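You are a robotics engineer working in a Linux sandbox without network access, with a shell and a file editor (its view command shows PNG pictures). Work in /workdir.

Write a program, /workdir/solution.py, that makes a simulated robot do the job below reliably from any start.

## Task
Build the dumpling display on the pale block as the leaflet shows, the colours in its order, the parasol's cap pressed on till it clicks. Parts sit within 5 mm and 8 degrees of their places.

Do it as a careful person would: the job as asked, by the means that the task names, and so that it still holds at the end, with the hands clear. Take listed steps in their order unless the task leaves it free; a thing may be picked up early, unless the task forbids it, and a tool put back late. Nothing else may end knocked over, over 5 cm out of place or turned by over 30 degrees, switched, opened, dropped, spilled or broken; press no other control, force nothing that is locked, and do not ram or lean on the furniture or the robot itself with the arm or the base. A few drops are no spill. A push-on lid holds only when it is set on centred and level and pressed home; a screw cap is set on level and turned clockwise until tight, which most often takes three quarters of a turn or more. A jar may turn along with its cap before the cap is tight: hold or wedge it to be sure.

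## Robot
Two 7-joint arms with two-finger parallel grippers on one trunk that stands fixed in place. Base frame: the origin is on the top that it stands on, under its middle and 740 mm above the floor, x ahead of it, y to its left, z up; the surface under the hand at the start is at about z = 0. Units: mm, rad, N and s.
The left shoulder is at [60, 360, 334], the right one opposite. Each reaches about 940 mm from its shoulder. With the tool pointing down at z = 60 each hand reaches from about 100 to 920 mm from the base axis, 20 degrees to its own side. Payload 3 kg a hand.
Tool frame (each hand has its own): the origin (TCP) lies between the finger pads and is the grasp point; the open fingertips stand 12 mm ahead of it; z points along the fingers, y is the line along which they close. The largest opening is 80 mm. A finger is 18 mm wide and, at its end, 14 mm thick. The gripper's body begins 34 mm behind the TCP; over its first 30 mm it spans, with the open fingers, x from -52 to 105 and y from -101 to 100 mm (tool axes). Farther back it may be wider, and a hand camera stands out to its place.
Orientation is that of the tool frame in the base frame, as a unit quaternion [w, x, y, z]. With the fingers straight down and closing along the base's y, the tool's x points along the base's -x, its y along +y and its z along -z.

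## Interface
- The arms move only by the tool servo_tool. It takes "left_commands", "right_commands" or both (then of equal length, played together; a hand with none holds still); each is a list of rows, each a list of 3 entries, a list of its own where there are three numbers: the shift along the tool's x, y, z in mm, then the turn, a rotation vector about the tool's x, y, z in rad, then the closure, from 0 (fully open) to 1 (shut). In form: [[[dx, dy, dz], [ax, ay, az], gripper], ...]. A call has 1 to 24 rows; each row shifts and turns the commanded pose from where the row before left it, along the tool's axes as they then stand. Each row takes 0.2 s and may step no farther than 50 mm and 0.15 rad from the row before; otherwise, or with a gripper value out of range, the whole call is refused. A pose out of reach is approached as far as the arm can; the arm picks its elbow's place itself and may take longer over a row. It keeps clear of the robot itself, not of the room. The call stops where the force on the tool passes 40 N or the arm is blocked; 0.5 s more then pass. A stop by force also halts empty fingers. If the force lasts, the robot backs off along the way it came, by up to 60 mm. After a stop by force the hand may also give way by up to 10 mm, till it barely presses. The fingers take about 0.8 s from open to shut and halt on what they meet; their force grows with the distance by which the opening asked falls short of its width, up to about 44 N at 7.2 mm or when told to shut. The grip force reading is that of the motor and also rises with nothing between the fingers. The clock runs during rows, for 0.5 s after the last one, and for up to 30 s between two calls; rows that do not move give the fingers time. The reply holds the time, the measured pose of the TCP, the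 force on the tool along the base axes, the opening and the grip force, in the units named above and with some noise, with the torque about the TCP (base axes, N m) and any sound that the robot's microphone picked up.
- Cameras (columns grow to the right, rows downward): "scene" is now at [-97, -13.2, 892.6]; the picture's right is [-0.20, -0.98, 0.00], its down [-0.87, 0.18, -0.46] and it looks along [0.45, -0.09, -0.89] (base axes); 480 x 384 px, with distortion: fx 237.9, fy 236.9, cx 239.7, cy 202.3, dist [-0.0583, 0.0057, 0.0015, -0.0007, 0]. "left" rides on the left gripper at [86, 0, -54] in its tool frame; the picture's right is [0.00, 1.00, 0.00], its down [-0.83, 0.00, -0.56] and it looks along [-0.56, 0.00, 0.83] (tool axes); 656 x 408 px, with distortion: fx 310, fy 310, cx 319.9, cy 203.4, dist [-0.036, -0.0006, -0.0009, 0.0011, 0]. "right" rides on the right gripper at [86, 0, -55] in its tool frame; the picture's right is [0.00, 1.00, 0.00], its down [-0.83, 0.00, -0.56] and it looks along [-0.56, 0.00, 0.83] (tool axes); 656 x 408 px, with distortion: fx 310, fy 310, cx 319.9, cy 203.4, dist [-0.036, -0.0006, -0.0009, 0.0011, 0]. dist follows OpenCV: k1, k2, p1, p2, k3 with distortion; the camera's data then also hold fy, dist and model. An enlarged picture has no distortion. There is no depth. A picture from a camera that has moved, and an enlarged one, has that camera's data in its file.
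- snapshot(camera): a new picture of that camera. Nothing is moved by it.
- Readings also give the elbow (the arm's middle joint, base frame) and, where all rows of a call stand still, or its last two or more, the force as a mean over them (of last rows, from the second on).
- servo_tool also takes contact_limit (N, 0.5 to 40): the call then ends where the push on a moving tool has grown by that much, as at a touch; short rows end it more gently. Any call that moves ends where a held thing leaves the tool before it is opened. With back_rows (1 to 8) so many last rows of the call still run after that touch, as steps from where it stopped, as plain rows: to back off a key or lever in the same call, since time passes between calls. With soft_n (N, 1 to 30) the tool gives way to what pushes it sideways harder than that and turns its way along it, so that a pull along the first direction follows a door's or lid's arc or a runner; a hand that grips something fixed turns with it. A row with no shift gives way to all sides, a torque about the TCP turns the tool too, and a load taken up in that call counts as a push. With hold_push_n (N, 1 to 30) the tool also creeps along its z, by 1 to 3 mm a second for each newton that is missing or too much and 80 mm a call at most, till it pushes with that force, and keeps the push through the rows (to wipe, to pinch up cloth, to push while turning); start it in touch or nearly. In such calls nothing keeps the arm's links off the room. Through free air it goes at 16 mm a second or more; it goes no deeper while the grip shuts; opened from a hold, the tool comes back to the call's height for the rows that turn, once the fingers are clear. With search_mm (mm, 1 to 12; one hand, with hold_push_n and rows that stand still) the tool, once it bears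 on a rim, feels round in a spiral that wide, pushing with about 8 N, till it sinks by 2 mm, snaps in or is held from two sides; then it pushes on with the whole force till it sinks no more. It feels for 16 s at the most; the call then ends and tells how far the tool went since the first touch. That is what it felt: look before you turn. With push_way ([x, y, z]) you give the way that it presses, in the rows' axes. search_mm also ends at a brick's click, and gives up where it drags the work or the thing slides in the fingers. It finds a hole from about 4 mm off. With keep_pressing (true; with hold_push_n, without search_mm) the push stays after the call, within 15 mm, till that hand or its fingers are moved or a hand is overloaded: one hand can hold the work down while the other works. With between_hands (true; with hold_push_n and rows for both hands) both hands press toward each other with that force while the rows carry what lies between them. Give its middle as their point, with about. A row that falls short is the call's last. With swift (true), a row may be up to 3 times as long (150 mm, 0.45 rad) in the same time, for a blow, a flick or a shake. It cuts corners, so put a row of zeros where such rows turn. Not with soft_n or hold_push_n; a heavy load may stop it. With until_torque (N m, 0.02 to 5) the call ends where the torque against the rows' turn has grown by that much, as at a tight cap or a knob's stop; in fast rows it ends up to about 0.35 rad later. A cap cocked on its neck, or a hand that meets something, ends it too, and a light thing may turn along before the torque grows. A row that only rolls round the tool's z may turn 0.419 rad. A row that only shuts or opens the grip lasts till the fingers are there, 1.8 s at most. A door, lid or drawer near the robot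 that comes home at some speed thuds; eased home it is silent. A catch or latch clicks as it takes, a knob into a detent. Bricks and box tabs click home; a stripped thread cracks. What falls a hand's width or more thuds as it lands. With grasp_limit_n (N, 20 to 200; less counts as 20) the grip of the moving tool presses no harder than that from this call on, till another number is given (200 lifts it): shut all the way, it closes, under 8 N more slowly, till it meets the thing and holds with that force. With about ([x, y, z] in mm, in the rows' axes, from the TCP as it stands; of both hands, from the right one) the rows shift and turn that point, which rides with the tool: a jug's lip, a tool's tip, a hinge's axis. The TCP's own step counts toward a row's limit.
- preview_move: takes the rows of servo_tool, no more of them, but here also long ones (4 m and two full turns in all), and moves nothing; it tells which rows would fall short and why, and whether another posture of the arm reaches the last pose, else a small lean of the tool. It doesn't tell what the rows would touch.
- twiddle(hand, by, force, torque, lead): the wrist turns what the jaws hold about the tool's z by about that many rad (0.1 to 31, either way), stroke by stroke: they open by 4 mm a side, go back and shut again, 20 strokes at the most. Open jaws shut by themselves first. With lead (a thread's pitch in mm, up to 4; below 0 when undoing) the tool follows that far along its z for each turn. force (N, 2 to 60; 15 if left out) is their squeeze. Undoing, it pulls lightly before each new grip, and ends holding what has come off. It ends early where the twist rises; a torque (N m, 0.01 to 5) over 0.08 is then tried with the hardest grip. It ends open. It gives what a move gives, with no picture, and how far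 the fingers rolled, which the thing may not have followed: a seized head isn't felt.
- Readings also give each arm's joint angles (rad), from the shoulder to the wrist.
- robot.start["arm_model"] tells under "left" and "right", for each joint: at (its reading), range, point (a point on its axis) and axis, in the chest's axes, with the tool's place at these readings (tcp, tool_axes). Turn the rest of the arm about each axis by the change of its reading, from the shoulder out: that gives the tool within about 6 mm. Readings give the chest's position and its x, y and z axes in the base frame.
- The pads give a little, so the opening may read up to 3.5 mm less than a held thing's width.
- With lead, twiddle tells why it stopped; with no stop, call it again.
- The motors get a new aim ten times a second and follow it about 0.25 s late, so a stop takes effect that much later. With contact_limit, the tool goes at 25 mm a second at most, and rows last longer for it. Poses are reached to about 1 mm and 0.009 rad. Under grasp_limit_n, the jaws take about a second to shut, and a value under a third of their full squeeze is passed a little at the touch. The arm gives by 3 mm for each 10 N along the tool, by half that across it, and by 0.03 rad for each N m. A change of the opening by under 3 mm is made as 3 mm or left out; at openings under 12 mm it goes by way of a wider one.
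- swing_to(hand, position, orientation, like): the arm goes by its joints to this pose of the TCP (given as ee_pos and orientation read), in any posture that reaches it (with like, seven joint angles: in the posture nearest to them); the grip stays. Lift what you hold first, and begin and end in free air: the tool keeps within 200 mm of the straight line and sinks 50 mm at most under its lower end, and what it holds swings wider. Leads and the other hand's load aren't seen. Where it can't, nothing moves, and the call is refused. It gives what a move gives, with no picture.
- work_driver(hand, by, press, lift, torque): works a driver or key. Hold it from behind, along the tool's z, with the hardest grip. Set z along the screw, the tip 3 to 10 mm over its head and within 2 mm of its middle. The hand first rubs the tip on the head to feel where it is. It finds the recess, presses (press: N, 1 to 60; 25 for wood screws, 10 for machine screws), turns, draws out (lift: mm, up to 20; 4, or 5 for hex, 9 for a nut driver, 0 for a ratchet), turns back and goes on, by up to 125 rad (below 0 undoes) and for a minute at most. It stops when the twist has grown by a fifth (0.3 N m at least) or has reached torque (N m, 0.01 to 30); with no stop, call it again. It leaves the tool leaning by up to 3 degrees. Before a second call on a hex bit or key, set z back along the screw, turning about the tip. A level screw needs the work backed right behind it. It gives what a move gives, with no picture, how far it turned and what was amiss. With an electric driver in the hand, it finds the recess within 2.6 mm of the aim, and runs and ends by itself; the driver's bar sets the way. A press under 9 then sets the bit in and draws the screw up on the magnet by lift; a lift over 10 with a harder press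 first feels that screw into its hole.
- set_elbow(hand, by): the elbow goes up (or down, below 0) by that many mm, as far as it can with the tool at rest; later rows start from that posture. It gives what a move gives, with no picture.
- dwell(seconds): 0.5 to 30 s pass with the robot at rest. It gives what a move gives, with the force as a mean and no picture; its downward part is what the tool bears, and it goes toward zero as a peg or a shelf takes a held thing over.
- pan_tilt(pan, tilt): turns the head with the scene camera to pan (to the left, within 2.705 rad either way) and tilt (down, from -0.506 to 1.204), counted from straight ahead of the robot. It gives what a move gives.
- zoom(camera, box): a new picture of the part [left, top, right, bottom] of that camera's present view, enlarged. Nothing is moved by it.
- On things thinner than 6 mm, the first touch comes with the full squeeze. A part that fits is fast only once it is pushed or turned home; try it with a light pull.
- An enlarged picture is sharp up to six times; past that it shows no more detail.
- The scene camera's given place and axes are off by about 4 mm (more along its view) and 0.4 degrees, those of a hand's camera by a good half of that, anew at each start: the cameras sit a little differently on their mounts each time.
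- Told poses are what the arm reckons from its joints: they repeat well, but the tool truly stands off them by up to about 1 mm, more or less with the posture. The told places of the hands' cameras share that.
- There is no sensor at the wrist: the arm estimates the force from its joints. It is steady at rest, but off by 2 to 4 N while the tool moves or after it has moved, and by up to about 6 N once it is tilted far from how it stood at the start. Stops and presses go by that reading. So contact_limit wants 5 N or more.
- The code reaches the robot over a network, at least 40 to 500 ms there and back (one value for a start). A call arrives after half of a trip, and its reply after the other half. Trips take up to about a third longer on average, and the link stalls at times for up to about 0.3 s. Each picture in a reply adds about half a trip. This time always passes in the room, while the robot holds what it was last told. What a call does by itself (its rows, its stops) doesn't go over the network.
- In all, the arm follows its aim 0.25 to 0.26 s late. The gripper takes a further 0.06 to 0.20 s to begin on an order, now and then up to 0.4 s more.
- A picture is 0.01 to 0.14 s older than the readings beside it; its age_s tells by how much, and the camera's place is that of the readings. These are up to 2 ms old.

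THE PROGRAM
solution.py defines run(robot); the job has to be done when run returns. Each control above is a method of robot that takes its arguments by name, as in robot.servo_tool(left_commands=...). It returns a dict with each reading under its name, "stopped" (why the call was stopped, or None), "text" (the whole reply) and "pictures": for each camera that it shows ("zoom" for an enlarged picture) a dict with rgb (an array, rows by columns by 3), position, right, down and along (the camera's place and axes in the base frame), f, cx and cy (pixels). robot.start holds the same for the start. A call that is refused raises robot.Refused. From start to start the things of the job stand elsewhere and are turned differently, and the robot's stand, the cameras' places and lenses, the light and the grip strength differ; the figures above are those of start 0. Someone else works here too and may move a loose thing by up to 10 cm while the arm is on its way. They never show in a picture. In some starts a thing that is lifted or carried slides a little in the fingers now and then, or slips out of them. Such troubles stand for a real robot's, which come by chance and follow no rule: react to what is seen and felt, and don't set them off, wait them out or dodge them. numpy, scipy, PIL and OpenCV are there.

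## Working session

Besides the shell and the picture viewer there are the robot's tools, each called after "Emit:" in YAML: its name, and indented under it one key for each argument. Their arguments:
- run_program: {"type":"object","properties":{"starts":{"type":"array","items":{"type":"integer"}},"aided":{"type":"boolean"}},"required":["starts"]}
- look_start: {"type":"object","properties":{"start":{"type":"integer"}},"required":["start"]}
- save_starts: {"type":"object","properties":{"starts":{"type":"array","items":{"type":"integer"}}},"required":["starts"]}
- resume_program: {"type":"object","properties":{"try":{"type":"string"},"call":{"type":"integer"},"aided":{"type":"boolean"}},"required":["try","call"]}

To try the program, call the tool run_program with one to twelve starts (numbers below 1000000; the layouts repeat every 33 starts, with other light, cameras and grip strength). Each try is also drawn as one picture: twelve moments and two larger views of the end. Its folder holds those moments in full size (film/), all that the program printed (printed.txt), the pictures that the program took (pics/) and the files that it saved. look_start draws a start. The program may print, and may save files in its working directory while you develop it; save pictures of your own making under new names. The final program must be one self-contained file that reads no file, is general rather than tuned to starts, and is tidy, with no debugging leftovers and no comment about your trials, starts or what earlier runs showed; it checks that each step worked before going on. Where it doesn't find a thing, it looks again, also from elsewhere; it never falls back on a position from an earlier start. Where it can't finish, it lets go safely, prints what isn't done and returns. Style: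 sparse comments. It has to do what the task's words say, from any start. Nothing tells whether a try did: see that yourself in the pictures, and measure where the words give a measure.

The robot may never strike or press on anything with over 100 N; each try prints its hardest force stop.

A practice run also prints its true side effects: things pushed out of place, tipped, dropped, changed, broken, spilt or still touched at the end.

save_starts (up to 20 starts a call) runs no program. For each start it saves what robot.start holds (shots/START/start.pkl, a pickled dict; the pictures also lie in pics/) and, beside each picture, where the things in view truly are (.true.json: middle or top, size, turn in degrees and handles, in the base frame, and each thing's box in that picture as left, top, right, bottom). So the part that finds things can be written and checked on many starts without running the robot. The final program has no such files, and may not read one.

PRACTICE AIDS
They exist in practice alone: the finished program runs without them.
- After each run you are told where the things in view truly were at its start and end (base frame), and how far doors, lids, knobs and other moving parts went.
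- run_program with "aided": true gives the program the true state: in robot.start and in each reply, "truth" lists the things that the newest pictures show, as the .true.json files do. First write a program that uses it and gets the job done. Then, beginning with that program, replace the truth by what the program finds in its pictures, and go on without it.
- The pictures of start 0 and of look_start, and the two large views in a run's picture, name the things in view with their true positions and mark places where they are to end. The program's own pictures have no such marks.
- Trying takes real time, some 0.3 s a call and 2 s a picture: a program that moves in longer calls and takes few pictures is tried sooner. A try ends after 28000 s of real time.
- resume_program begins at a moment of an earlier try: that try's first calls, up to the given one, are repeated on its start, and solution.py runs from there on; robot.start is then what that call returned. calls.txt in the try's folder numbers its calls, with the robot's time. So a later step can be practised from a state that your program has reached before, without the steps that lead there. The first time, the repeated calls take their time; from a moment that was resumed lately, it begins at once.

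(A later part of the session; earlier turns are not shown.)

```bash
cd /workdir; cat dev/src/a_geom.py dev/src/b_parts.py
```

```text
"""Builds the dumpling display: sticks, dumplings, sign, pole, canopy and cap.

Lengths are in mm. Poses are 4 x 4 matrices in the base frame unless named otherwise.
"""
import contextlib
import functools
import itertools

import cv2
import numpy as np
from numpy.linalg import inv, norm
from scipy.sparse.csgraph import dijkstra
from scipy.spatial import ConvexHull
from scipy.spatial.distance import cdist
from scipy.spatial.transform import Rotation

X, Y, Z = np.eye(3)
HERE = np.eye(4)


class Trouble(Exception):
    """A step did not work."""


class Awkward(Trouble):
    """A step has to be planned anew, though all is where it is thought to be."""


class Hopeless(Exception):
    """The job cannot go on."""


# ---------------------------------------------------------------- geometry

def unit(v):
    return v / np.maximum(norm(v, axis=-1, keepdims=True), 1e-9)


def pose(position=(0, 0, 0), rotvec=(0, 0, 0)):
    position, rotvec = np.broadcast_arrays(np.array(position, float), np.array(rotvec, float))
    T = np.zeros(position.shape[:-1] + (4, 4))
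    T[..., :3, :3] = Rotation.from_rotvec(rotvec.copy()).as_matrix()
    T[..., :3, 3] = position
    T[..., 3, 3] = 1
    return T


def shift(x=0, y=0, z=0):
    return pose((x, y, z))


def spin(axis, degrees):
    return pose(rotvec=axis * np.radians(degrees))


def turns(step):
    return np.array([spin(Z, yaw) for yaw in range(0, 360, step)])


def spot(T):
    return T[..., :3, 3]


def rotvec_of(T):
    return Rotation.from_matrix(T[..., :3, :3]).as_rotvec()


def angle(a, b):
    return np.degrees(np.arccos(np.clip((unit(a) * unit(b)).sum(-1), -1, 1)))


def apply(T, points):
    origin = T[..., None, :3, 3] if T.ndim > 2 else spot(T)
    return np.asarray(points, float) @ np.swapaxes(T[..., :3, :3], -1, -2) + origin


def near(A, B, distance, degrees):
    return norm(spot(A) - spot(B)) < distance and norm(rotvec_of(inv(A) @ B)) < np.radians(degrees)


def blend(A, B, share):
    step = inv(A) @ B
    return A @ pose(np.multiply.outer(share, spot(step)), np.multiply.outer(share, rotvec_of(step)))


def tool_pose(position, yaw=0, lean=0):
    """Fingers down, camera toward the robot; a lean above 0 lowers the camera."""
    return pose(position) @ spin(Z, yaw) @ spin(Y, 180 - lean)


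def box(T, width, depth, low, high):
    return T @ shift(z=(low + high) / 2), np.array([width, depth, high - low]) / 2


def drum(T, radius, low, high):
    return T @ shift(z=(low + high) / 2), np.array([radius, (high - low) / 2])


def balls(low, high, radius):
    """Balls (x, y, z, radius) that fill a box."""
    axes = [np.linspace(a + radius, b - radius, int(np.ceil((b - a - 2 * radius) / (1.5 * radius))) + 1)
            for a, b in zip(low, high)]
    return np.array([[*centre, radius] for centre in itertools.product(*axes)])


def carry(T, spheres):
    centres = apply(T, spheres[:, :3])
    return np.concatenate([centres, np.broadcast_to(spheres[:, 3:], centres.shape[:-1] + (1,))], -1)


ROOMY = 30.0


def clearance(spheres, solids):
    """The least gap, up to ROOMY, between each set of spheres and the boxes and drums."""
    flat = spheres.reshape(-1, 4)
    centres, radii = flat[:, :3].T.copy(), flat[:, 3].copy()
    least = np.full(len(flat), ROOMY)
    poses = np.array([T for T, _ in solids])
    extents = (np.abs(poses[:, :3, :3]) @ np.array([half[[0, -2, -1], None] for _, half in solids]))[..., 0] + ROOMY
    lows, highs = spot(poses) - extents, spot(poses) + extents
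    for k in np.flatnonzero(((lows < (centres + radii).max(1)) & (highs > (centres - radii).min(1))).all(1)):
        T, half = solids[k]
        close = np.flatnonzero(centres[2] - radii < highs[k, 2])
        d = np.abs(T[:3, :3].T @ (centres[:, close] - T[:3, 3:]))
        if len(half) == 2:
            d = np.stack([np.hypot(d[0], d[1]), d[2]])
        d -= half[:, None]
        gap = np.sqrt((np.maximum(d, 0) ** 2).sum(0)) + np.minimum(d.max(0), 0) - radii[close]
        least[close] = np.minimum(least[close], gap)
    return least.reshape(spheres.shape[:-1]).min(-1)
# ---------------------------------------------------------------- the kit

def ring(radius, z, count=32):
    turn = np.linspace(0, 2 * np.pi, count, endpoint=False)
    return np.stack([radius * np.cos(turn), radius * np.sin(turn), np.full(count, z)], 1)


def rectangle(width, depth, z, x=0):
    return np.array([[-1, -1, 0], [1, -1, 0], [1, 1, 0], [-1, 1, 0]]) * [width / 2, depth / 2, 0] + [x, 0, z]


class Figure:
    """What there is to see of a thing: convex hulls, and flat marks with the way that they face."""

    def __init__(self, hulls, marks):
        self.hulls, self.marks = hulls, marks
        self.planes = [np.unique(ConvexHull(hull).equations.round(5), axis=0) for hull in hulls]

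    def hides(self, points, eye):
        hidden = np.zeros(len(points), bool)
        for planes in self.planes:
            out = points @ planes[:, :3].T + planes[:, 3] + .4
            rise = (eye - points) @ planes[:, :3].T + 1e-9
            hidden |= np.where(rise < 0, -out / rise, 0).max(1) < np.where(rise > 0, -out / rise, 1).min(1)
        return hidden


def group(*members):
    """Shapes at poses, seen as one figure."""
    return Figure([apply(T, hull) for shape, T in members for hull in shape.hulls],
                  [(apply(T, mark), T[:3, :3] @ facing) for shape, T in members for mark, facing in shape.marks])


class Shape(Figure):
    """Convex pieces along z, each a list of (half width, z) and a thickness, or None if round."""

    def __init__(self, *pieces, marks=(), silhouette=True, solids=None):
        self.pieces = pieces
        self.length = max(profile[-1][1] for profile, _ in pieces)
        self.reversal = shift(z=self.length) @ spin(Y, 180)
        self.corners = [np.vstack([ring(r, z) if depth is None else rectangle(2 * r, depth, z) for r, z in profile])
                        for profile, depth in pieces]
        super().__init__(self.corners if silhouette else [], marks)
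        self.solids = solids or [drum(HERE, r, low, high) if depth is None else box(HERE, 2 * r, depth, low, high)
                                 for r, depth, low, high in self.layers()]
        points = np.vstack([ring(r, low, int(r / 3) + 3) if depth is None else rectangle(2 * r, depth, low)
                            for r, depth, low, _ in self.layers(20)])
        self.spheres = np.c_[points, np.ones(len(points))]

    def layers(self, height=np.inf):
        for profile, depth in self.pieces:
            r, z = np.transpose(profile)
            cuts = np.linspace(z[0], z[-1], int(max(abs(r[-1] - r[0]) / 11, (z[-1] - z[0]) / height)) + 2)
            for low, high in zip(cuts, cuts[1:]):
                yield np.interp(np.linspace(low, high, 9), z, r).max(), depth, low, high


DECK = 32
STICK_SLOTS = [shift(x, 0, 10) for x in (-88, -33, 22, 77)]
SIGN_SLOT = shift(-144.4, 0, 18)
POLE_HOLE = shift(151, 18, 10)
RACK_STICKS = [shift(x, -30, 10) @ spin(X, 1.4) for x in (-65, -20, 25, 70)]
RACK_SIGN = shift(-45, 32.6, 18)
RACK_POLE = shift(47, 32.6, 10)
SHOULDER, COLLAR, HUB_FOOT, CAP_SEAT, TRAY_FLOOR = 57.5, 152, 16, 174.5, 4
ROWS = [("green", "brown", "green", "brown"), ("white", "yellow", "white", "yellow"), ("pink", "green", "pink", "green")]

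STICK = Shape(([(5.5, 0), (5.5, 58)], 4), ([(2, 58), (2, 143), (.8, 150)], None), marks=[(rectangle(11, 4, 58), Z)])
DUMPLING = Shape(([(15.9 * np.cos(t), 13.5 + 15.9 * np.sin(t)) for t in np.linspace(-1.014, 1.014, 11)], None),
                 marks=[(ring(4.4, 27), Z), (ring(4.4, 0), -Z)])
SIGN = Shape(([(20, 0), (20, 78), (.2, 90)], 6))
POLE = Shape(([(3.9, 0), (3.9, 148)], None), ([(7.5, 148), (7.5, COLLAR)], None),
             ([(2.95, COLLAR), (2.95, 182.5), (1.6, 184)], None))
CANOPY = Shape(([(52, 0), (52.8, 1), (8, 20)], None), ([(8.3, 19), (8.3, 37), (7.3, 38)], None),
               marks=[(ring(3.5, 38), Z)])
CAP = Shape(([(8, 0), (8, 15), (4, 20)], None), marks=[(ring(4, 20), Z), (ring(4.4, 0), -Z)])
BLOCK = Shape(([(180, 0), (180, DECK)], 96), silhouette=False, marks=[(mark, Z) for mark in [
    rectangle(360, 96, DECK), rectangle(40.6, 6.6, DECK - 1.6, SIGN_SLOT[0, 3]), ring(4.3, DECK - 11.6) + spot(POLE_HOLE),
    *[rectangle(11.6, 4.6, DECK - 1.6, slot[0, 3]) for slot in STICK_SLOTS]]])
RACK = Shape(([(90, 0), (90, DECK)], 110), silhouette=False, marks=[(mark, Z) for mark in [
    rectangle(180, 110, DECK), *[rectangle(14.8, 7.8, DECK) + spot(slot) * [1, 1, 0] for slot in RACK_STICKS]]])
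TRAY = Shape(([(99, 0), (99, 12)], 262), marks=[(rectangle(198, 262, 10), Z)], silhouette=False, solids=[
    box(HERE, 198, 262, 0, TRAY_FLOOR), *[box(shift(x), 9, 262, 0, 12) for x in (-94.5, 94.5)],
    *[box(shift(0, y), 198, 9, 0, 12) for y in (-126.5, 126.5)]])
PAGE = np.array([[-96.5, -210, 0], [-96.5, 210, 0], [45, 210, 265], [45, -210, 265]])
LEAFLET = Shape(([(97, 0), (97, 1)], 420), marks=[(PAGE, unit(Z - 2 * X))], silhouette=False, solids=[
    box(shift(-96.5) @ spin(Y, 28.1), 6, 424, 0, 303), box(shift(96) @ spin(Y, -11), 6, 424, 0, 272)])
FIXTURES = {"block": BLOCK, "leaflet": LEAFLET, "tray": TRAY, "rack": RACK}


class Grasp:
    """A tool pose in a part's frame, the width between the pads, and how much it is to be avoided."""
    sink, askew = 0, False

    def __init__(self, tool, width, bias):
        self.tool, self.width, self.bias = tool, width, bias
        self.opening = width + (20 if width < 10 else 12)

    def withdrawn(self, goal, distance):
        return shift(z=distance) @ goal


class Pinch(Grasp):
    """A fingertip grasp, this far along a part that lies on the ground; for a thin one the fingers sink right down."""

    def __init__(self, rest, along, yaw, lean, width, sink=0):
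        foot = inv(rest) @ pose(apply(rest, Z * along) * [1, 1, 0])
        tool = tool_pose((-7 * np.sin(np.radians(lean)), 0, max(reach(lean), heel(lean)) + 2), 0, lean)
        super().__init__(foot @ spin(Z, yaw) @ tool, width, 4 + abs(lean) / 20 + 7 * (yaw % 90 > 0))
        self.sink, self.askew = sink, yaw % 90 > 0

    def withdrawn(self, goal, distance):
        return goal @ shift(z=-distance)


class Kind:
    """A sort of part: its tint against the table's, its grasps, and the turn that leaves it as it is.

    It can be laid down in its rests; after a fall it may also be found in the odd ones.
    """

    def __init__(self, name, shape, tint, grasps, turn, rests, odd_rests=()):
        self.name, self.shape, self.tint, self.grasps = name, shape, tint, grasps
        self.turns, self.rests, self.odd_rests = turns(turn), rests, odd_rests


def resting(shape, height, step, tilt=90, roll=0):
    """Poses on level ground, with the middle at this height, turned in steps."""
    return list(shift(z=height) @ turns(step) @ spin(X, tilt) @ spin(Z, roll) @ shift(z=-shape.length / 2))


def reach(lean):
    """How far the fingertips' lowest corner lies below the TCP."""
    return 12 * np.cos(np.radians(lean)) + 9 * abs(np.sin(np.radians(lean)))


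def heel(lean):
    """How far the gripper's body reaches below the TCP, on the side away from the camera."""
    return -52.3 * np.sin(np.radians(lean)) - 45.4 * np.cos(np.radians(lean))


def blindness(lean):
    """Leant this far, the fingers hide a thin part's foot from the hand camera."""
    return 14 * (lean < -30)


LEANS = [0, *[side * lean for lean in (15, 30, 45, 60, 75, 90) for side in (1, -1)]]
PINCHES = list(itertools.product((90, 270), (15, 0, -15, -30, -40, -50)))
FALLEN_STICK, FALLEN_SIGN, FALLEN_CAP = resting(STICK, 2, 6), resting(SIGN, 3, 10), resting(CAP, 8, 30)
FALLEN_POLE = resting(POLE, 6.1, 6, tilt=88.6)
STICKS = Kind("stick", STICK, (-.02, -.08, .05), [
    Grasp(tool_pose((0, 0, 128), yaw, lean), 4, abs(lean) / 12 + blindness(lean) + .3 * (yaw != 90))
    for yaw in range(0, 180, 15) for lean in LEANS] + [
    Pinch(FALLEN_STICK[0], 128, yaw, lean, 4, sink=2.5) for yaw, lean in PINCHES], 180, FALLEN_STICK)
SIGNS = Kind("sign", SIGN, (-.38, .75, -.9), [
    Grasp(tool_pose((x, 0, z), yaw, lean), 6, abs(lean) / 25 + blindness(lean) / 2 + abs(x) / 20 + (z - 62) / 4)
    for yaw in (0, 180) for lean in LEANS for x in (-8, 0, 8) for z in (62, 74)] + [
    Grasp(tool_pose((0, 0, 66), yaw, lean), 40, abs(lean) / 25 + 2) for yaw in (90, 270) for lean in LEANS] + [
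    Pinch(FALLEN_SIGN[0], 66, yaw, lean, 40, sink=2) for yaw, lean in PINCHES],
    360, FALLEN_SIGN, resting(SIGN, 20, 10, roll=90) + resting(SIGN, 45, 10, tilt=0)[:18])
POLES = Kind("pole", POLE, (-.05, .15, -1.3), [
    Grasp(tool_pose((0, 0, 168), 0, lean), 6, abs(lean) / 12 + blindness(lean)) for lean in LEANS] + [
    Pinch(FALLEN_POLE[0], 168, yaw, lean, 6) for yaw, lean in PINCHES], 15, FALLEN_POLE)
CANOPIES = Kind("canopy", CANOPY, (.95, .16, -.8), [
    Grasp(tool_pose((0, 0, 21.5 + reach(lean)), 0, lean), 16.6, abs(lean) / 12) for lean in LEANS[:7]], 15, [HERE])
CAPS = Kind("cap", CAP, (.13, -.65, -.45), [
    Grasp(tool_pose((np.sign(lean) * (6 - reach(90 - abs(lean))), 0, 14), 0, lean), 16, abs(lean) / 90) for lean in LEANS]
    + [Pinch(FALLEN_CAP[0], 10, yaw, lean, (20, 22, 21, 16, 21, 22)[yaw // 30 % 6])
       for yaw in range(0, 360, 30) for lean in (22, 0, -15, -30, -40, -50, -54)],
    15, FALLEN_CAP, [HERE])
DUMPLINGS = {colour: Kind(colour + " dumpling", DUMPLING, tint, [
    Grasp(tool_pose((0, 0, 13.5), 0, lean) @ shift(z=-back), 31, abs(lean) / 12 + back / 8)
    for lean in LEANS for back in (4, 7.5)] + [
    Grasp(tool_pose((0, 0, 13.5), yaw, lean) @ shift(z=-7.5), 31, 12)
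    for yaw in (0, 5, 10) for lean in (22, 30, -37, -45, -52)],
    15, [HERE], [rest for tilt in (41, 61, 80) for rest in resting(DUMPLING, 15.6, 20, tilt)])
    for colour, tint in [("green", (-.44, -.35, .28)), ("brown", (.24, .13, -.45)), ("white", (-.23, .3, .57)),
                         ("yellow", (-.08, -.65, .38)), ("pink", (.15, .43, .15))]}
```

```bash
cd /workdir; cat dev/src/c_arm.py dev/src/d_plan.py
```

```text
# ---------------------------------------------------------------- arms

HAND = np.vstack([
    balls((-21, -101, -52), (21, 101, -34), 9), balls((-24, -103, -100), (24, 103, -50), 24),
    balls((-52, -18, -88), (-32, 18, -45), 10), balls((-53, -18, -53), (-45, 18, -45), 4),
    balls((-28, -103, -152), (28, 103, -96), 28),
    [[88, 0, -56, 21], [64, 0, -70, 11], [48, 0, -77, 11], [32, 0, -85, 11]],
    [[0, 0, -122, 46], [0, 0, -160, 46]]])
FINGER = np.array([[-2.5, 7, 5, 7], [2.5, 7, 5, 7], [-2.5, 8, -4, 7.5], [2.5, 8, -4, 7.5],
                   [0, 13, -15, 9.5], [0, 17, -27, 10.5], [-7, 7, 10, 2.8], [7, 7, 10, 2.8]])


def hand_spheres(opening):
    finger = FINGER + [0, opening / 2, 0, 0]
    return np.vstack([HAND, finger, finger * [1, -1, 1, 1]])


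class Arm:
    """One arm: its model, its readings and its moves."""

    def __init__(self, robot, side):
        self.robot, self.side = robot, side
        model = robot.start["arm_model"][side]
        chest = pose(robot.start["chest position"])
        chest[:3, :3] = np.transpose(robot.start["chest axes"])
        self.home = np.array(model["at"])
        self.low, self.high = np.transpose(model["range"])
        self.low[5] = 0  # bent back, the hand comes too near the forearm
        self.points = apply(chest, model["point"])
        self.axes = unit(np.array(model["axis"]) @ chest[:3, :3].T)
        self.skews = np.cross(np.eye(3), self.axes[:, None])
        self.tool = chest @ pose(model["tcp"], Rotation.from_matrix(np.transpose(model["tool_axes"])).as_rotvec())
        self.shoulder = self.points[1]
        self.bodies = self.link_spheres()
        self.foot = np.array([[*(self.shoulder + X * 28 - Z * down), 56] for down in (160, 214, 260)])
        self.mount = np.zeros(6)
        self.closure = 0.0
        self.held = self.grasp = self.in_hand = self.parked = self.table_tint = None
        self.heard_click = False
        self.read(robot.start)

    def link_spheres(self):
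        p, a = self.points, self.axes
        forearm = a[4] * ((p[4] - p[3]) @ a[4])
        across = [-1, 0, 1]
        spheres = {
            0: [[*(p[1] - Z * down), 60] for down in (60, 110, 160)] + [[*(p[1] + a[1] * 68 * s), 60] for s in across],
            2: [[*(p[1] + (p[2] - p[1]) * s), 62] for s in (.3, .5, .7, .85)]
            + [[*(p[3] + a[3] * 55 * s), 60] for s in across],
            4: [[*(p[4] - forearm * s), 60] for s in (.85, .7, .55, .4)]
            + [[*(p[4] - forearm * s + a[5] * 70 * t), 56] for s in (0, .2) for t in across],
            5: [[*(p[6] + unit(p[6] - spot(self.tool)) * up), 48] for up in (75, 105, 140)]}
        return {link: np.array(rows) for link, rows in spheres.items()}

    def links(self, q):
        turn = (q - self.home)[..., None, None]
        R = np.eye(3) + np.sin(turn) * self.skews + (1 - np.cos(turn)) * (self.skews @ self.skews)
        T = np.zeros(q.shape + (4, 4))
        T[..., :3, :3] = R
        T[..., :3, 3] = self.points - (R @ self.points[..., None])[..., 0]
        T[..., 3, 3] = 1
        for j in range(1, 7):
            T[..., j, :, :] = T[..., j - 1, :, :] @ T[..., j, :, :]
        return T

    def tcp(self, q):
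        return self.links(q)[..., 6, :, :] @ self.tool

    def spheres(self, q, links=(0, 2, 4, 5)):
        T = self.links(q)
        return np.concatenate([carry(T[..., j, :, :], self.bodies[j]) for j in links], -2)

    def solve(self, goals, q, steps):
        """Least joint motion from the postures q to the goals; also tells which got there."""
        for _ in range(steps):
            T = self.links(q)
            tool = T[:, 6] @ self.tool
            axes = (T[..., :3, :3] @ self.axes[..., None])[..., 0]
            points = (T[..., :3, :3] @ self.points[..., None])[..., 0] + spot(T)
            J = np.concatenate([np.cross(axes, spot(tool)[:, None] - points) / 300, axes], -1)
            error = np.hstack([(spot(goals) - spot(tool)) / 300, rotvec_of(goals @ inv(tool))])
            step = (J @ np.linalg.solve(J.transpose(0, 2, 1) @ J + 1e-3 * np.eye(6), error[..., None]))[..., 0]
            q = np.clip(q + step / np.maximum(1, 2 * np.abs(step).max(1, keepdims=True)), self.low, self.high)
        return q, norm(error, axis=1) < 3e-3

    def slack(self, q):
        return np.minimum(q - self.low, self.high - q).min(-1)

    def seeds(self, goals):
        """Postures to solve from: elbow up or swung to a side, wrist turned various ways."""
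        wrist = spot(goals) - 200 * goals[:, :3, 2] - self.shoulder
        bearing = np.arctan2(wrist[:, 1], wrist[:, 0]) * np.sign(self.axes[0, 2])
        styles = [[0, 0, 0, 2.2, 0, 1, roll] for roll in (-2.4, -.8, .8)]
        styles += [[s * .6, .3, -s * .6, 2.2, s * t, 1.2, roll] for s in (-1, 1) for t in (-1, 1) for roll in (-2, .4)]
        return np.array(styles) + bearing[:, None, None] * np.eye(7)[0]

    def read(self, reply):
        w, x, y, z = reply[self.side + "_orientation"]
        self.pose = pose(reply[self.side + "_ee_pos"], Rotation.from_quat([x, y, z, w]).as_rotvec())
        self.q = np.array(reply[self.side + "_joint angles"])
        self.width = reply[self.side + "_gripper_width"]
        self.heard_click |= any(sound in str(reply.get("heard")) for sound in ("snap", "click"))
        return reply

    def servo(self, rows, **options):
        rows = [[list(map(float, step)), list(map(float, turn)), closure] for step, turn, closure in rows]
        return self.read(self.robot.servo_tool(**{self.side + "_commands": rows}, **options))

    def slide(self, *goals, step=45, **options):
        """Goes straight through the goals; tells whether it was stopped on the way."""
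        path = [self.pose]
        for goal in goals:
            way = inv(path[-1]) @ goal
            count = int(max(norm(spot(way)) / step, norm(rotvec_of(way)) / .13)) + 1
            path += list(blend(path[-1], goal, np.arange(1, count + 1) / count))
        steps = inv(path[:-1]) @ np.array(path[1:])
        rows = list(zip(spot(steps), rotvec_of(steps), itertools.repeat(self.closure)))
        return any(self.servo(rows[i:i + 24], **options)["stopped"] for i in range(0, len(rows), 24))

    def settle(self, goal, point, within):
        """Brings a point of the tool frame over where the goal has it, always from one side, as the joints stick."""
        aim = goal
        for _ in range(4):
            aside = unit(np.cross(Z, spot(goal) - self.shoulder)) * 3 + Z * 6
            self.slide(pose(aside) @ aim, aim, step=20)
            miss = (apply(goal, point) - apply(self.pose, point)) * [1, 1, 0]
            if norm(miss) < within:
                break
            aim = pose(miss) @ self.pose

    def open(self, *widths):
        closures = np.clip(1 - np.array(widths) / 80, 0, 1).tolist()
        if closures != [self.closure]:
            self.closure = closures[-1]
            self.servo([(np.zeros(3), np.zeros(3), closure) for closure in closures])

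    def let_go(self):
        """Opens by a little at first, so that what is left standing can't be flicked over."""
        self.open(*[self.grasp.width + 3.8] * 3, self.grasp.opening)
        self.held = None

    def hand(self, opening=None):
        """Spheres, in the tool frame, for the hand and what it holds."""
        load = carry(self.in_hand, self.held.shape.spheres) if self.held else np.zeros((0, 4))
        return np.vstack([hand_spheres(self.width if opening is None else opening), load])

    def outline(self, q):
        return np.vstack([self.spheres(q), self.foot[1:] + [-24, 0, 0, 20], carry(self.tcp(q), hand_spheres(60))])

    def swing_call(self, q, goal):
        x, y, z, w = Rotation.from_matrix(goal[:3, :3]).as_quat().tolist()
        return self.read(self.robot.swing_to(hand=self.side, position=spot(goal).tolist(),
                                             orientation=[w, x, y, z], like=q.tolist()))

    def swing(self, q, goal=None):
        """Goes by the joints to the posture q, in two halves if need be; tells whether the robot allowed it."""
        goal, origin = self.tcp(q) if goal is None else goal, (self.q, self.pose)
        try:
            stopped = self.swing_call(q, goal)["stopped"]
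        except self.robot.Refused:
            return np.abs(q - self.q).max() > 1.2 and self.swing((self.q + q) / 2) and self.swing(q, goal)
        if stopped:
            with contextlib.suppress(self.robot.Refused):
                self.swing_call(*origin)
            raise Trouble(f"the {self.side} arm was stopped on its way")
        return True
# ---------------------------------------------------------------- planning

def crowding(gap):
    return 12 * (1 - np.clip(gap, 0, ROOMY) / ROOMY) ** 6 + np.where(gap > 0, 0, np.inf)


def robot_clearance(arm, q, hand, solids, other):
    """Gaps at the postures q: of the arm to the room, and of arm and hand to the robot."""
    links = arm.spheres(q, (2, 4, 5))
    outer = np.concatenate([arm.spheres(q, (4, 5)), carry(arm.tcp(q), hand)], 1)
    own = np.concatenate([arm.spheres(q, (0,)), np.tile(arm.foot, (len(q), 1, 1))], 1)
    to_own = norm(outer[:, :, None, :3] - own[:, None, :, :3], axis=-1) - outer[:, :, None, 3] - own[:, None, :, 3]
    moving = np.concatenate([links, outer], 1)
    to_other = cdist(moving[..., :3].reshape(-1, 3), other[:, :3]) - other[:, 3]
    to_other = to_other.min(1).reshape(moving.shape[:2]) - moving[..., 3]
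    return clearance(links, solids), np.minimum(to_own.min((1, 2)) - 10, to_other.min(1) - 27)


def tightness(routes, opening, solids, beside_fingers):
    """How crowded the hand is along each route of tool poses."""
    body, fingers = np.split(hand_spheres(opening), [len(HAND)])
    return (crowding(clearance(carry(routes, body), solids).min(1))
            + crowding(2.5 * clearance(carry(routes, fingers), beside_fingers).min(1)) / 2)


def rate(arm, routes, rough, solids, other):
    """Cost of each straight route of the tool, and the posture for its outer end.

    A route lists tool poses from the work outward. Only those with a low rough cost are solved for.
    """
    cost = np.full(len(routes), np.inf)
    postures = np.zeros((len(routes), 7))
    order = [i for i in np.argsort(rough) if np.isfinite(rough[i])]
    for batch in (order[i:i + 60] for i in range(0, len(order), 60)):
        if rough[batch[0]] > cost.min() + 2:
            break
        seeds = arm.seeds(routes[batch, 0])
        owner = np.repeat(batch, seeds.shape[1])
        q = seeds.reshape(-1, 7)
        worst = np.zeros(len(q))
        for k in range(routes.shape[1]):
            before = q
            q, reached = arm.solve(routes[owner, k], q, 6 if k else 16)
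            keep = reached & (arm.slack(q) > .06) & (q[:, 3] > .8) & ((k == 0) | (norm(q - before, axis=1) < .7))
            q, owner, worst = q[keep], owner[keep], worst[keep]
            if not len(q):
                break
            strain = 4 * np.maximum(0, 1 - arm.slack(q) / .3) ** 2 + 3 * np.maximum(0, 1.3 - q[:, 3])
            to_room, to_robot = robot_clearance(arm, q, HAND, solids, other)
            strain += 8 * np.maximum(0, 1 - to_robot / 42) + crowding(to_robot)
            worst = np.maximum(worst, crowding(to_room) + strain)
        total = rough[owner] + worst + .3 * np.abs(q - arm.q).max(1) + .5 * np.abs(q[:, 2]) + .2 * np.abs(q[:, 4])
        for i in np.argsort(-total):
            cost[owner[i]], postures[owner[i]] = total[i], q[i]
    return cost, postures


def least_gap(arm, q, hand, solids, other):
    return np.min([clearance(carry(arm.tcp(q), hand), solids), *robot_clearance(arm, q, hand, solids, other)], 0)


def swing_is_clear(arm, a, b, hand, solids, other):
    """Whether all keeps 20 mm away on the way from the posture a to b, less only near a tight end."""
    q = np.linspace(a, b, int(np.abs(b - a).sum() * 25) + 3)
    path, gap = spot(arm.tcp(q)), least_gap(arm, q, hand, solids, other)
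    run = np.r_[0, np.cumsum(norm(np.diff(path, axis=0), axis=1))]
    first, last = min(gap[0], .8 * gap[0]), .8 * max(gap[-1], 2)
    need = np.minimum(20, np.minimum(first + .08 * run, last + .08 * (run[-1] - run)) - 1)
    bulge = norm(path - np.linspace(path[0], path[-1], len(q)), axis=1).max()
    return (gap >= need).all() and bulge < 170 and path[:, 2].min() > min(path[0, 2], path[-1, 2]) - 40


def stops_between(arm, ends):
    """Postures to stop at between two others: over each of them, half way and higher, and scattered around."""
    rng = np.random.default_rng(0)
    tools, level = arm.tcp(ends), [1, 1, 0]
    tries = []
    for q, T in zip(ends, tools):
        inward = unit(340 * X - spot(T) * level)
        tries += [(pose(up * (Z + inward * share)) @ T, q) for up in (50, 110, 190, 280) for share in (0, .5)]
        tries += [(pose(up * (Z + rng.normal(size=3) * level / 3)) @ T @ pose(rotvec=rng.normal(size=3) * up / 900),
                   q + rng.normal(size=7) * up / 900) for up in np.linspace(25, 260, 24)]
    for share, height, reach in itertools.product((.25, .5, .75), (320, 450, 580), (270, 360, 450)):
        q = ends[0] + share * (ends[1] - ends[0])
        T = arm.tcp(q)
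        T[:3, 3] = arm.shoulder * level + unit((spot(T) - arm.shoulder) * level) * reach + Z * height
        tries.append((T, q))
    q, reached = arm.solve(*map(np.array, zip(*tries)), 12)
    return q[reached & (arm.slack(q) > .06)]


def find_way(arm, goal, hand, solids, other):
    """Postures to swing through, so as to reach the posture goal without touching anything; none if it can't be."""
    ends = np.array([arm.q, goal])
    if swing_is_clear(arm, *ends, hand, solids, other):
        return [goal]
    stops = stops_between(arm, ends)
    need = np.clip(least_gap(arm, ends, hand, solids, other).min() - 6, 9, 22)
    nodes = np.vstack([ends, stops[least_gap(arm, stops, hand, solids, other) > need]])
    places = spot(arm.tcp(nodes))
    length = cdist(nodes, nodes, "chebyshev") + cdist(places, places) / 1000 + .4
    clear = set()
    while True:
        _, previous = dijkstra(np.where(np.isfinite(length), length, 0), indices=0, return_predecessors=True)
        if previous[1] < 0:
            return []
        way = [1]
        while way[0]:
            way.insert(0, previous[way[0]])
        for leg in zip(way, way[1:]):
            if leg not in clear and not swing_is_clear(arm, *nodes[list(leg)], hand, solids, other):
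                length[leg] = np.inf
                break
            clear.add(leg)
        else:
            return list(nodes[way[1:]])
```

```bash
cd /workdir; cat dev/src/e_vision.py dev/src/f_find.py
```

```text
# ---------------------------------------------------------------- vision

CAMERA = shift(86, 0, -54.5) @ spin(Y, -34.2) @ spin(Z, 90)
FINGER_PIECES = [np.array(list(itertools.product((-9.5, 9.5), (0, 15), (-8, 11)))),
                 np.array([(x, y, z) for x in (-11.5, 11.5) for y, z in ((7, -8), (17, -8), (14, -27), (28, -27))]),
                 np.array(list(itertools.product((-12, 12), (0, 28), (-36, -26))))]


class View:
    """A picture with its camera, and the fingers that stand in it."""

    def __init__(self, picture, arm=None):
        self.rgb = np.ascontiguousarray(picture["rgb"], np.uint8)
        self.size = np.array(self.rgb.shape[1::-1])
        axes = np.transpose([picture["right"], picture["down"], picture["along"]])
        self.told = pose(picture["position"], Rotation.from_matrix(axes).as_rotvec())
        self.focal = np.array([picture["f"], picture.get("fy", picture["f"])], float)
        self.middle = np.array([picture["cx"], picture["cy"]], float)
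        self.lens = np.array(picture.get("dist", np.zeros(5)), float)
        self.image = cv2.GaussianBlur(self.rgb.astype(np.float32), (0, 0), .7)
        self.logs = np.log(self.image + 6)
        self.slopes = {}
        self.grain = max(.06, float(np.median(np.sqrt(self.tensor(0)[..., [0, 2]].sum(2)))))
        self.arm, self.fingers = arm, []
        if arm:
            self.tool = arm.pose
            self.fingers = [apply(arm.pose, (piece + Y * arm.width / 2) * [1, side, 1])
                            for piece in FINGER_PIECES for side in (1, -1)]
        self.place(arm.mount if arm else np.zeros(6))

    def place(self, mount):
        self.camera = self.told @ pose(mount[:3], mount[3:])
        self.eye = spot(self.camera)

    def project(self, points):
        v = (np.asarray(points, float) - self.eye) @ self.camera[:3, :3]
        depth = np.maximum(v[..., 2], 1)
        x, y = v[..., 0] / depth, v[..., 1] / depth
        r = np.minimum(x * x + y * y, 2.5)
        k1, k2, p1, p2, k3 = self.lens
        gain = 1 + r * (k1 + r * (k2 + r * k3))
        bent = [x * gain + 2 * p1 * x * y + p2 * (r + 2 * x * x), y * gain + p1 * (r + 2 * y * y) + 2 * p2 * x * y]
        return np.clip(np.stack(bent, -1) * self.focal + self.middle, -2e4, 2e4)

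    def sample(self, image, uv):
        flat = np.resize(uv.astype(np.float32), (uv.size // 2000 + 1, 1000, 2))
        values = cv2.remap(image, flat, None, cv2.INTER_LINEAR, borderMode=cv2.BORDER_REPLICATE)
        return values.reshape(-1, *image.shape[2:])[:uv.size // 2].reshape(uv.shape[:-1] + image.shape[2:])

    def hull(self, points):
        return cv2.convexHull(self.project(points).astype(np.float32), returnPoints=False)[:, 0]

    def open_parts(self, pieces=(), margin=2):
        """A map that is 1 where neither the fingers nor these convex pieces are in the way."""
        free = np.ones(self.rgb.shape[:2], np.uint8)
        for piece in [*self.fingers, *pieces]:
            if ((piece - self.eye) @ self.camera[:3, 2]).min() > 5:
                cv2.fillConvexPoly(free, self.project(piece)[self.hull(piece)].round().astype(np.int32), 0)
        free[[0, -1]] = free[:, [0, -1]] = 0
        return cv2.erode(free, np.ones((2 * margin + 1,) * 2, np.uint8)).astype(np.float32)

    def tensor(self, blur):
        if blur not in self.slopes:
            image = np.sqrt((cv2.GaussianBlur(self.image, (0, 0), blur) if blur else self.image) + 6)
            du, dv = (cv2.Sobel(image, cv2.CV_32F, a, 1 - a) * (1 + blur) / 8 for a in (1, 0))
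            self.slopes[blur] = np.stack([(du * du).sum(2), (du * dv).sum(2), (dv * dv).sum(2)], -1)
        return self.slopes[blur]

    def edginess(self, uv, normals, blur):
        """From 0 to 1: how clearly an edge with these normals runs through these pixels."""
        a, b, c = np.moveaxis(self.sample(self.tensor(blur), uv), -1, 0)
        u, v = normals[..., 0], normals[..., 1]
        across = np.maximum(a * u * u + 2 * b * u * v + c * v * v, 0)
        strength = np.maximum(np.sqrt(across) - np.sqrt(np.maximum(a + c - across, 0)), 0)
        return strength / (strength + 3 * self.grain)

    def edges(self, uv, normals, reach):
        """The offset of the best edge along each normal, and how far it is to be trusted."""
        offsets = np.arange(-reach - 1, reach + 1.1, .5)
        lines = uv[:, None] + normals[:, None] * offsets[:, None]
        along = normals[:, None, ::-1] * [1, -1]
        profile = sum(self.sample(self.image, lines + along * k) for k in (-1.5, 0, 1.5)) / 3
        slope = norm((profile[:, 2:] - profile[:, :-2]) / (2 * np.sqrt(profile.mean(1, keepdims=True) + 6)), axis=2)
        before, here, after = slope[:, :-2], slope[:, 1:-1], slope[:, 2:]
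        offsets = offsets[2:-2]
        merit = here * ((here >= before) & (here > after))
        pick = np.arange(len(uv)), np.argmax(np.sqrt(merit) * np.exp(-.7 * (offsets / reach) ** 2), 1)
        shifted = (before - after)[pick] / np.minimum((before - 2 * here + after)[pick], -1e-6) / 4
        return offsets[pick[1]] + np.clip(shifted, -.5, .5), merit[pick] ** 2 / (merit[pick] ** 2 + (2 * self.grain) ** 2)


class Outline:
    """Points, in a shape's own frame, on those of its edges that a view shows."""

    def __init__(self, view, figure, T, free, floor=-np.inf):
        self.view = view
        eye = apply(inv(T), view.eye)
        loops = [hull[view.hull(apply(T, hull))] for hull in figure.hulls]
        loops += [mark for mark, facing in figure.marks if unit(eye - mark.mean(0)) @ facing > .15]
        rows = [np.zeros((0, 7))]
        for k, loop in enumerate(loops):
            uv, sides = view.project(apply(T, loop)), np.roll(loop, -1, 0) - loop
            run = np.r_[0, np.cumsum(np.minimum(norm(np.roll(uv, -1, 0) - uv, axis=1), 900))]
            side, share = np.divmod(np.interp(np.arange(1.5, run[-1], max(3, run[-1] / 200)), run, np.arange(len(run))), 1)
            side = side.astype(int)
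            rows.append(np.c_[loop[side] + sides[side] * share[:, None], unit(sides[side]), np.full(len(side), k)])
        rows = np.vstack(rows)
        places = apply(T, rows[:, :3])
        rows = rows[(view.sample(free, view.project(places)) > .5) & (places[:, 2] > floor)]
        rows = rows[~figure.hides(rows[:, :3], eye)]
        self.points, self.outer = rows[:, :3], rows[:, 6] < len(figure.hulls)
        self.pixels = self.seen_at(T)
        self.normals = unit(view.project(apply(T, self.points + .05 * rows[:, 3:6])) - self.pixels)[:, ::-1] * [1, -1]
        sort = (np.arctan2(*self.normals.T) / np.pi * 4).round().astype(int) % 8 + 8 * rows[:, 6].astype(int)
        self.weights = np.bincount(sort, minlength=1)[sort] ** -.5

    def thinned(self, count):
        some = np.linspace(0, len(self.points) - 1, min(count, len(self.points))).astype(int)
        for name in "points", "outer", "pixels", "normals", "weights":
            setattr(self, name, getattr(self, name)[some])
        return self

    def seen_at(self, T):
        return self.view.project(apply(T, self.points))

    def slide(self, T):
        return ((self.seen_at(T) - self.pixels) * self.normals).sum(-1)


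def in_sight(view, figure, T, behind=(), floor=-np.inf):
    return len(Outline(view, figure, T, view.open_parts(behind), floor).points) > 55


def robust_step(slopes, offsets, trust, so_far, reach):
    """Least squares in units of the prior's spread, paying ever less heed to stray edges."""
    step = np.zeros(slopes.shape[1])
    for scale in np.geomspace(reach, max(.6, reach / 4), 5):
        weighted = slopes.T * trust / (1 + ((offsets - slopes @ step) / scale) ** 2) ** 2
        step = np.linalg.solve(weighted @ slopes + np.eye(len(step)), weighted @ offsets - so_far)
    return step


def locate(sights, figure, guess, spread, frame=None, floor=-np.inf):
    """Fits a figure to the edges in views; gives its pose and the share of its outline that was found.

    sights: for each view, the hulls that stand in its way.
    spread: how far the guess may be off (shift, then turn in rad) along the axes of frame.
    """
    frame = guess if frame is None else frame
    spread, local = np.array(spread, float), inv(frame) @ guess
    free = {view: view.open_parts(behind) for view, behind in sights.items()}

    def moved(x):
        return frame @ pose(x[..., :3] * spread[:3], x[..., 3:6] * spread[3:]) @ local

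    def outlines(T):
        lines = [Outline(view, figure, T, free[view], floor) for view in sights]
        return [line for line in lines if len(line.points) >= 8]

    def refine(x):
        x = np.r_[x, 0]
        for reach in (3, 2, 1.5):
            lines = outlines(moved(x))
            if not lines:
                return guess, 0., -1
            offsets, trust = np.hstack([line.view.edges(line.pixels, line.normals, reach) for line in lines])
            nudged = moved(x + .01 * np.eye(7)[:6])
            slopes = np.vstack([np.c_[line.slide(nudged).T * 100, line.outer * .5] for line in lines])
            offsets = offsets - slopes[:, 6] * x[6]
            step = robust_step(slopes, offsets, trust, x, reach)
            x = x + step
        found = trust * np.exp(-.5 * ((offsets - slopes @ step) / .7) ** 2)
        support = np.average(found, weights=np.hstack([line.weights for line in lines]))
        return moved(x), support, support - .004 * x @ x

    lines = [line.thinned(110) for line in outlines(guess)]
    if not lines:
        return guess, 0.
    swing = np.max([norm(line.seen_at(moved(np.eye(6))) - line.pixels, axis=2).mean(1) for line in lines], 0) + 1e-6
    rng = np.random.default_rng(0)
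    tries = rng.normal(size=(2500, 6)) * 1.3 * (spread > 0)
    for blur in (8, 4, 2, 1, 0):
        if blur > max(2, swing.max() / 4):
            continue
        pixels = [line.seen_at(moved(tries)) for line in lines]
        edged = np.hstack([line.view.edginess(uv, line.normals, blur) for line, uv in zip(lines, pixels)])
        merit = np.average(edged, 1, np.hstack([line.weights for line in lines]))
        order = np.argsort(.004 * (tries ** 2).sum(1) - merit)[:200]
        apart = cdist(*[np.hstack(pixels)[order].reshape(len(order), -1)] * 2) > (1.5 + blur) * np.sqrt(edged.shape[1])
        best = [0]
        for i in range(len(order)):
            if len(best) < min(3 + 4 * blur, 11) and apart[i, best].all():
                best.append(i)
        tries = tries[order[best]]
        if blur:
            scatter = np.minimum(.4, .7 * blur / swing) * (spread > 0)
            tries = np.vstack([tries, (tries + rng.normal(size=(90, 1, 6)) * scatter).reshape(-1, 6)])
    return max((refine(x) for x in tries), key=lambda fit: fit[2])[:2]


def calibrate(views, block):
    """Finds how the hand cameras sit on their mounts, and the block, from several views of it."""
    arms = list(dict.fromkeys(view.arm for view in views))
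    spread = np.r_[10, 10, .5, .05, np.tile([3, 3, 3, .005, .005, .005], len(arms))]

    def arrange(x):
        x = x * spread
        for arm, mount in zip(arms, x[4:].reshape(-1, 6)):
            arm.mount = mount
        for view in views:
            view.place(view.arm.mount)
        return block @ pose(x[:3], Z * x[3])

    arrange(np.zeros(len(spread)))
    fits = [locate({view: ()}, BLOCK, block, (8, 8, 3, .004, .004, .015)) for view in views]
    fits = [(view, Outline(view, BLOCK, T, view.open_parts())) for view, (T, support) in zip(views, fits) if support > .4]
    if any(sum(view.arm is arm for view, _ in fits) < 2 for arm in arms):
        raise Trouble("the hand cameras do not see the block")
    x = np.zeros(len(spread))
    for reach in (30, 10, 4, 2, 1.5):
        found = [view.edges(line.pixels, line.normals, 1.5) for view, line in fits]

        def slides(x):
            T = arrange(x)
            return np.concatenate([line.slide(T) for _, line in fits])

        now = slides(x)
        slopes = np.transpose([slides(x + .01 * e) - now for e in np.eye(len(x))]) * 100
        offsets, trust = np.hstack(found)
        x = x + robust_step(slopes, offsets - now, trust * .1, x, reach)
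    return arrange(x)


# ---------------------------------------------------------------- finding things

TABLE = (70, 720), (-700, 620)


def table_grid(step, area=TABLE):
    return np.stack(np.meshgrid(*[np.arange(*span, step) for span in area], [0], indexing="ij"), -1)[:, :, 0]


def covers(shape, T, places, margin=0):
    return (np.abs(apply(inv(T), places)) < shape.corners[0].max(0) + margin)[:, :2].all(1)


def peaks(merits, places, apart, count):
    """Indices of the places with the best merits, no two of them near each other."""
    merits, best = merits.copy(), []
    while len(best) < count and len(merits) and merits.max() > 0:
        best.append(merits.argmax())
        merits[norm(places - places[best[-1]], axis=1) < apart] = 0
    return best


def border_of(face):
    return face[:, None] + (np.roll(face, -1, 0) - face)[:, None] * np.linspace(.1, .9, 6)[:, None]


def contrasts(views, mix, face, places, yaws, gap):
    """For each place and yaw, how much a flat face stands out from its surroundings in a mix of the colours."""
    sides = np.roll(face, -1, 0) - face
    inward = unit(np.cross(np.cross(sides[0], sides[1]), sides))[:, None]
    probes = border_of(face) + np.multiply.outer([gap, -gap], inward)
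    merits = np.zeros((len(places), len(yaws)))
    for view in views:
        layers = np.dstack([cv2.GaussianBlur(view.logs @ np.float32(mix), (0, 0), gap / 8), view.open_parts()])
        for merit, yaw in zip(merits.T, yaws):
            inner, outer = view.sample(layers, view.project(places[:, None, None] + apply(spin(Z, yaw), probes)[:, None]))
            contrast = (np.tanh(2.5 * (inner - outer)[..., 0]) * (inner * outer)[..., 1]).mean(2)
            merit += contrast.mean(1) + .5 * contrast.min(1)
    return merits


FIXTURE_LOOKS = {
    "block": ((0, 1, 0), rectangle(360, 96, DECK), np.arange(-102, -77, 6)),
    "leaflet": ((-1, 0, 1.6), PAGE, np.arange(-18, 19, 6)),
    "tray": ((-1.5, 0, 1.2), rectangle(198, 262, 10), np.arange(-130, -49, 8)),
    "rack": ((-2, 0, 1), rectangle(186, 118, DECK * .6), np.arange(-138, -41, 8))}


def find_fixture(views, name, figure, others):
    """Where a fixture stands in wide views, clear of the others (shape, pose); None if it does not show."""
    mix, face, yaws = FIXTURE_LOOKS[name]
    places = table_grid(14).reshape(-1, 3)
    for shape, T in others:
        places = places[~covers(shape, T, places, 40)]
    merits = contrasts(views, mix, face, places, yaws, 12)
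    fits = []
    for i in peaks(merits.max(1) - max(.4, .6 * merits.max()), places, 60, 4):
        nearby = places[i] + table_grid(3, [(-15, 16)] * 2).reshape(-1, 3)
        fine_yaws = yaws[merits[i].argmax()] + np.arange(-6, 7, 1.5)
        fine = contrasts(views, mix, face, nearby, fine_yaws, 6)
        j, k = np.unravel_index(fine.argmax(), fine.shape)
        guess = pose(nearby[j]) @ spin(Z, fine_yaws[k])
        for view in views[1:]:
            shown = view.sample(view.open_parts(), view.project(apply(guess, border_of(face)))).mean()
            T, support = locate({view: ()}, figure, guess, (12, 12, 0, 0, 0, .06), floor=FIXTURES[name].length - 3)
            fits.append(((support - .3) * fine.max() * shown, T))
    score, T = max(fits, key=lambda fit: fit[0], default=(0, None))
    return T if score > .04 else None


def find_wall(views, way, distances, spans, behind):
    """How far off a wall stands in this direction, from the dark line at its foot."""
    strip = np.multiply.outer(distances, way)[:, None] + np.multiply.outer(spans, np.abs(np.cross(way, Z)))
    dips = []
    for view in views:
        shade, free = np.moveaxis(view.sample(np.dstack([view.logs[..., 1], view.open_parts(behind)]),
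                                              view.project(strip)), 2, 0)
        dips.append((np.minimum(shade[:-8], shade[8:]) - shade[4:-4]) * free[:-8] * free[8:])
    depth = np.clip(dips, -.1, .3).sum((0, 2))
    return distances[4 + depth.argmax()]


def tints(logs):
    return logs @ np.float32([[1, 0, 0], [-1, -1, 1], [0, 1, 0]])


def table_tint(view):
    return np.median(view.sample(tints(view.logs), view.project(table_grid(10, ((150, 520), (-480, 480))))), (0, 1))


TINT_SPREAD = np.float32([.17, .25, .4])
SHADED_HUES = {"green": (-.38, -.58), "brown": (.33, 0), "white": (-.16, .22), "yellow": (.03, -1.12), "pink": (.3, .37)}


def tint_gap(view, logs, tint):
    return norm((tints(logs) - view.arm.table_tint - np.float32(tint)) / TINT_SPREAD, axis=-1)


def core(shape, points):
    return points * [.55, .55, .8] + Z * shape.length * .1


def colour_of(view, shape, T):
    line = Outline(view, shape, T, view.open_parts())
    points = core(shape, line.points[line.outer]) if line.outer.any() else [Z * shape.length / 2]
    return np.median(view.sample(view.logs, view.project(apply(T, points))), 0)


def has_tint(view, kind, T):
    """Whether the part at this pose has its kind's tint, and no dumpling of another colour is more like it."""
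    logs = colour_of(view, kind.shape, T)
    rivals = [rival for rival in DUMPLINGS.values() if rival.shape is kind.shape]
    return tint_gap(view, logs, kind.tint) <= min([3.4, *[tint_gap(view, logs, rival.tint) for rival in rivals]])


def is_other_colour(view, kind, T):
    """Whether a dumpling right under the hand, perhaps in its shadow, is clearly not of this kind."""
    hue = (tints(colour_of(view, DUMPLING, T)) - view.arm.table_tint)[:2]
    gaps = {DUMPLINGS[colour]: norm((hue - shaded) / TINT_SPREAD[:2]) for colour, shaded in SHADED_HUES.items()}
    return gaps[kind] > min(gaps.values()) + .9


def changed(view, before, places):
    """Those of the places that look different than they did in an earlier view."""
    now = view.sample(view.image, view.project(places))
    low, high = (before.sample(spread(before.image, np.ones((3, 3))), before.project(places))
                 for spread in (cv2.erode, cv2.dilate))
    now *= np.median((low + high + 2) / (2 * now + 2), 0)
    return places[np.maximum(now - high, low - now).max(1) > 6]


def scan(view, kind, places, behind):
    """Likely spots of a loose part in a view from above: for each its merit, and poses with the likeliest first."""
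    leeway = 2.5 if kind in (STICKS, POLES) else 1  # so thin a part takes on the tint around it
    like = np.exp(-.5 * (tint_gap(view, view.logs, kind.tint) / leeway) ** 2) * view.open_parts(behind, 0)
    rests = [*kind.rests, *kind.odd_rests]
    middle = apply(rests[0], Z * kind.shape.length / 2)
    places = places[view.sample(cv2.dilate(like, np.ones((9, 9))), view.project(places + middle)) > .25]
    merits = np.zeros((len(places), len(rests)), np.float32)
    for k, rest in enumerate(rests):
        line = Outline(view, kind.shape, pose(view.eye * [1, 1, 0]) @ rest, np.ones_like(like))
        some = np.flatnonzero(line.outer)[::max(1, line.outer.sum() // 20)]
        rim, inside = apply(rest, line.points[some]), apply(rest, core(kind.shape, line.points[some]))
        for batch in np.array_split(np.arange(len(places)), len(places) // 4000 + 1):
            edged = view.edginess(view.project(places[batch, None] + rim), line.normals[some], 0).mean(1) ** 2
            batch, edged = batch[edged > .015], edged[edged > .015]
            merits[batch, k] = edged * view.sample(like, view.project(places[batch, None] + inside)).mean(1)
    spots = []
    for i in peaks(merits.max(1) - .015, places, max(22, kind.shape.length / 3), 8):
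        around = norm(places - places[i], axis=1) < 10
        local = merits[around] * np.where(np.arange(len(rests)) < len(kind.rests), 2, 1)
        likely = [k for k in np.argsort(-local.max(0)) if local[:, k].max() > local.max() / 6]
        spots.append((merits[i].max(), [(pose(places[around][local[:, k].argmax()]) @ rests[k], k >= len(kind.rests))
                                        for k in likely]))
    return spots
```

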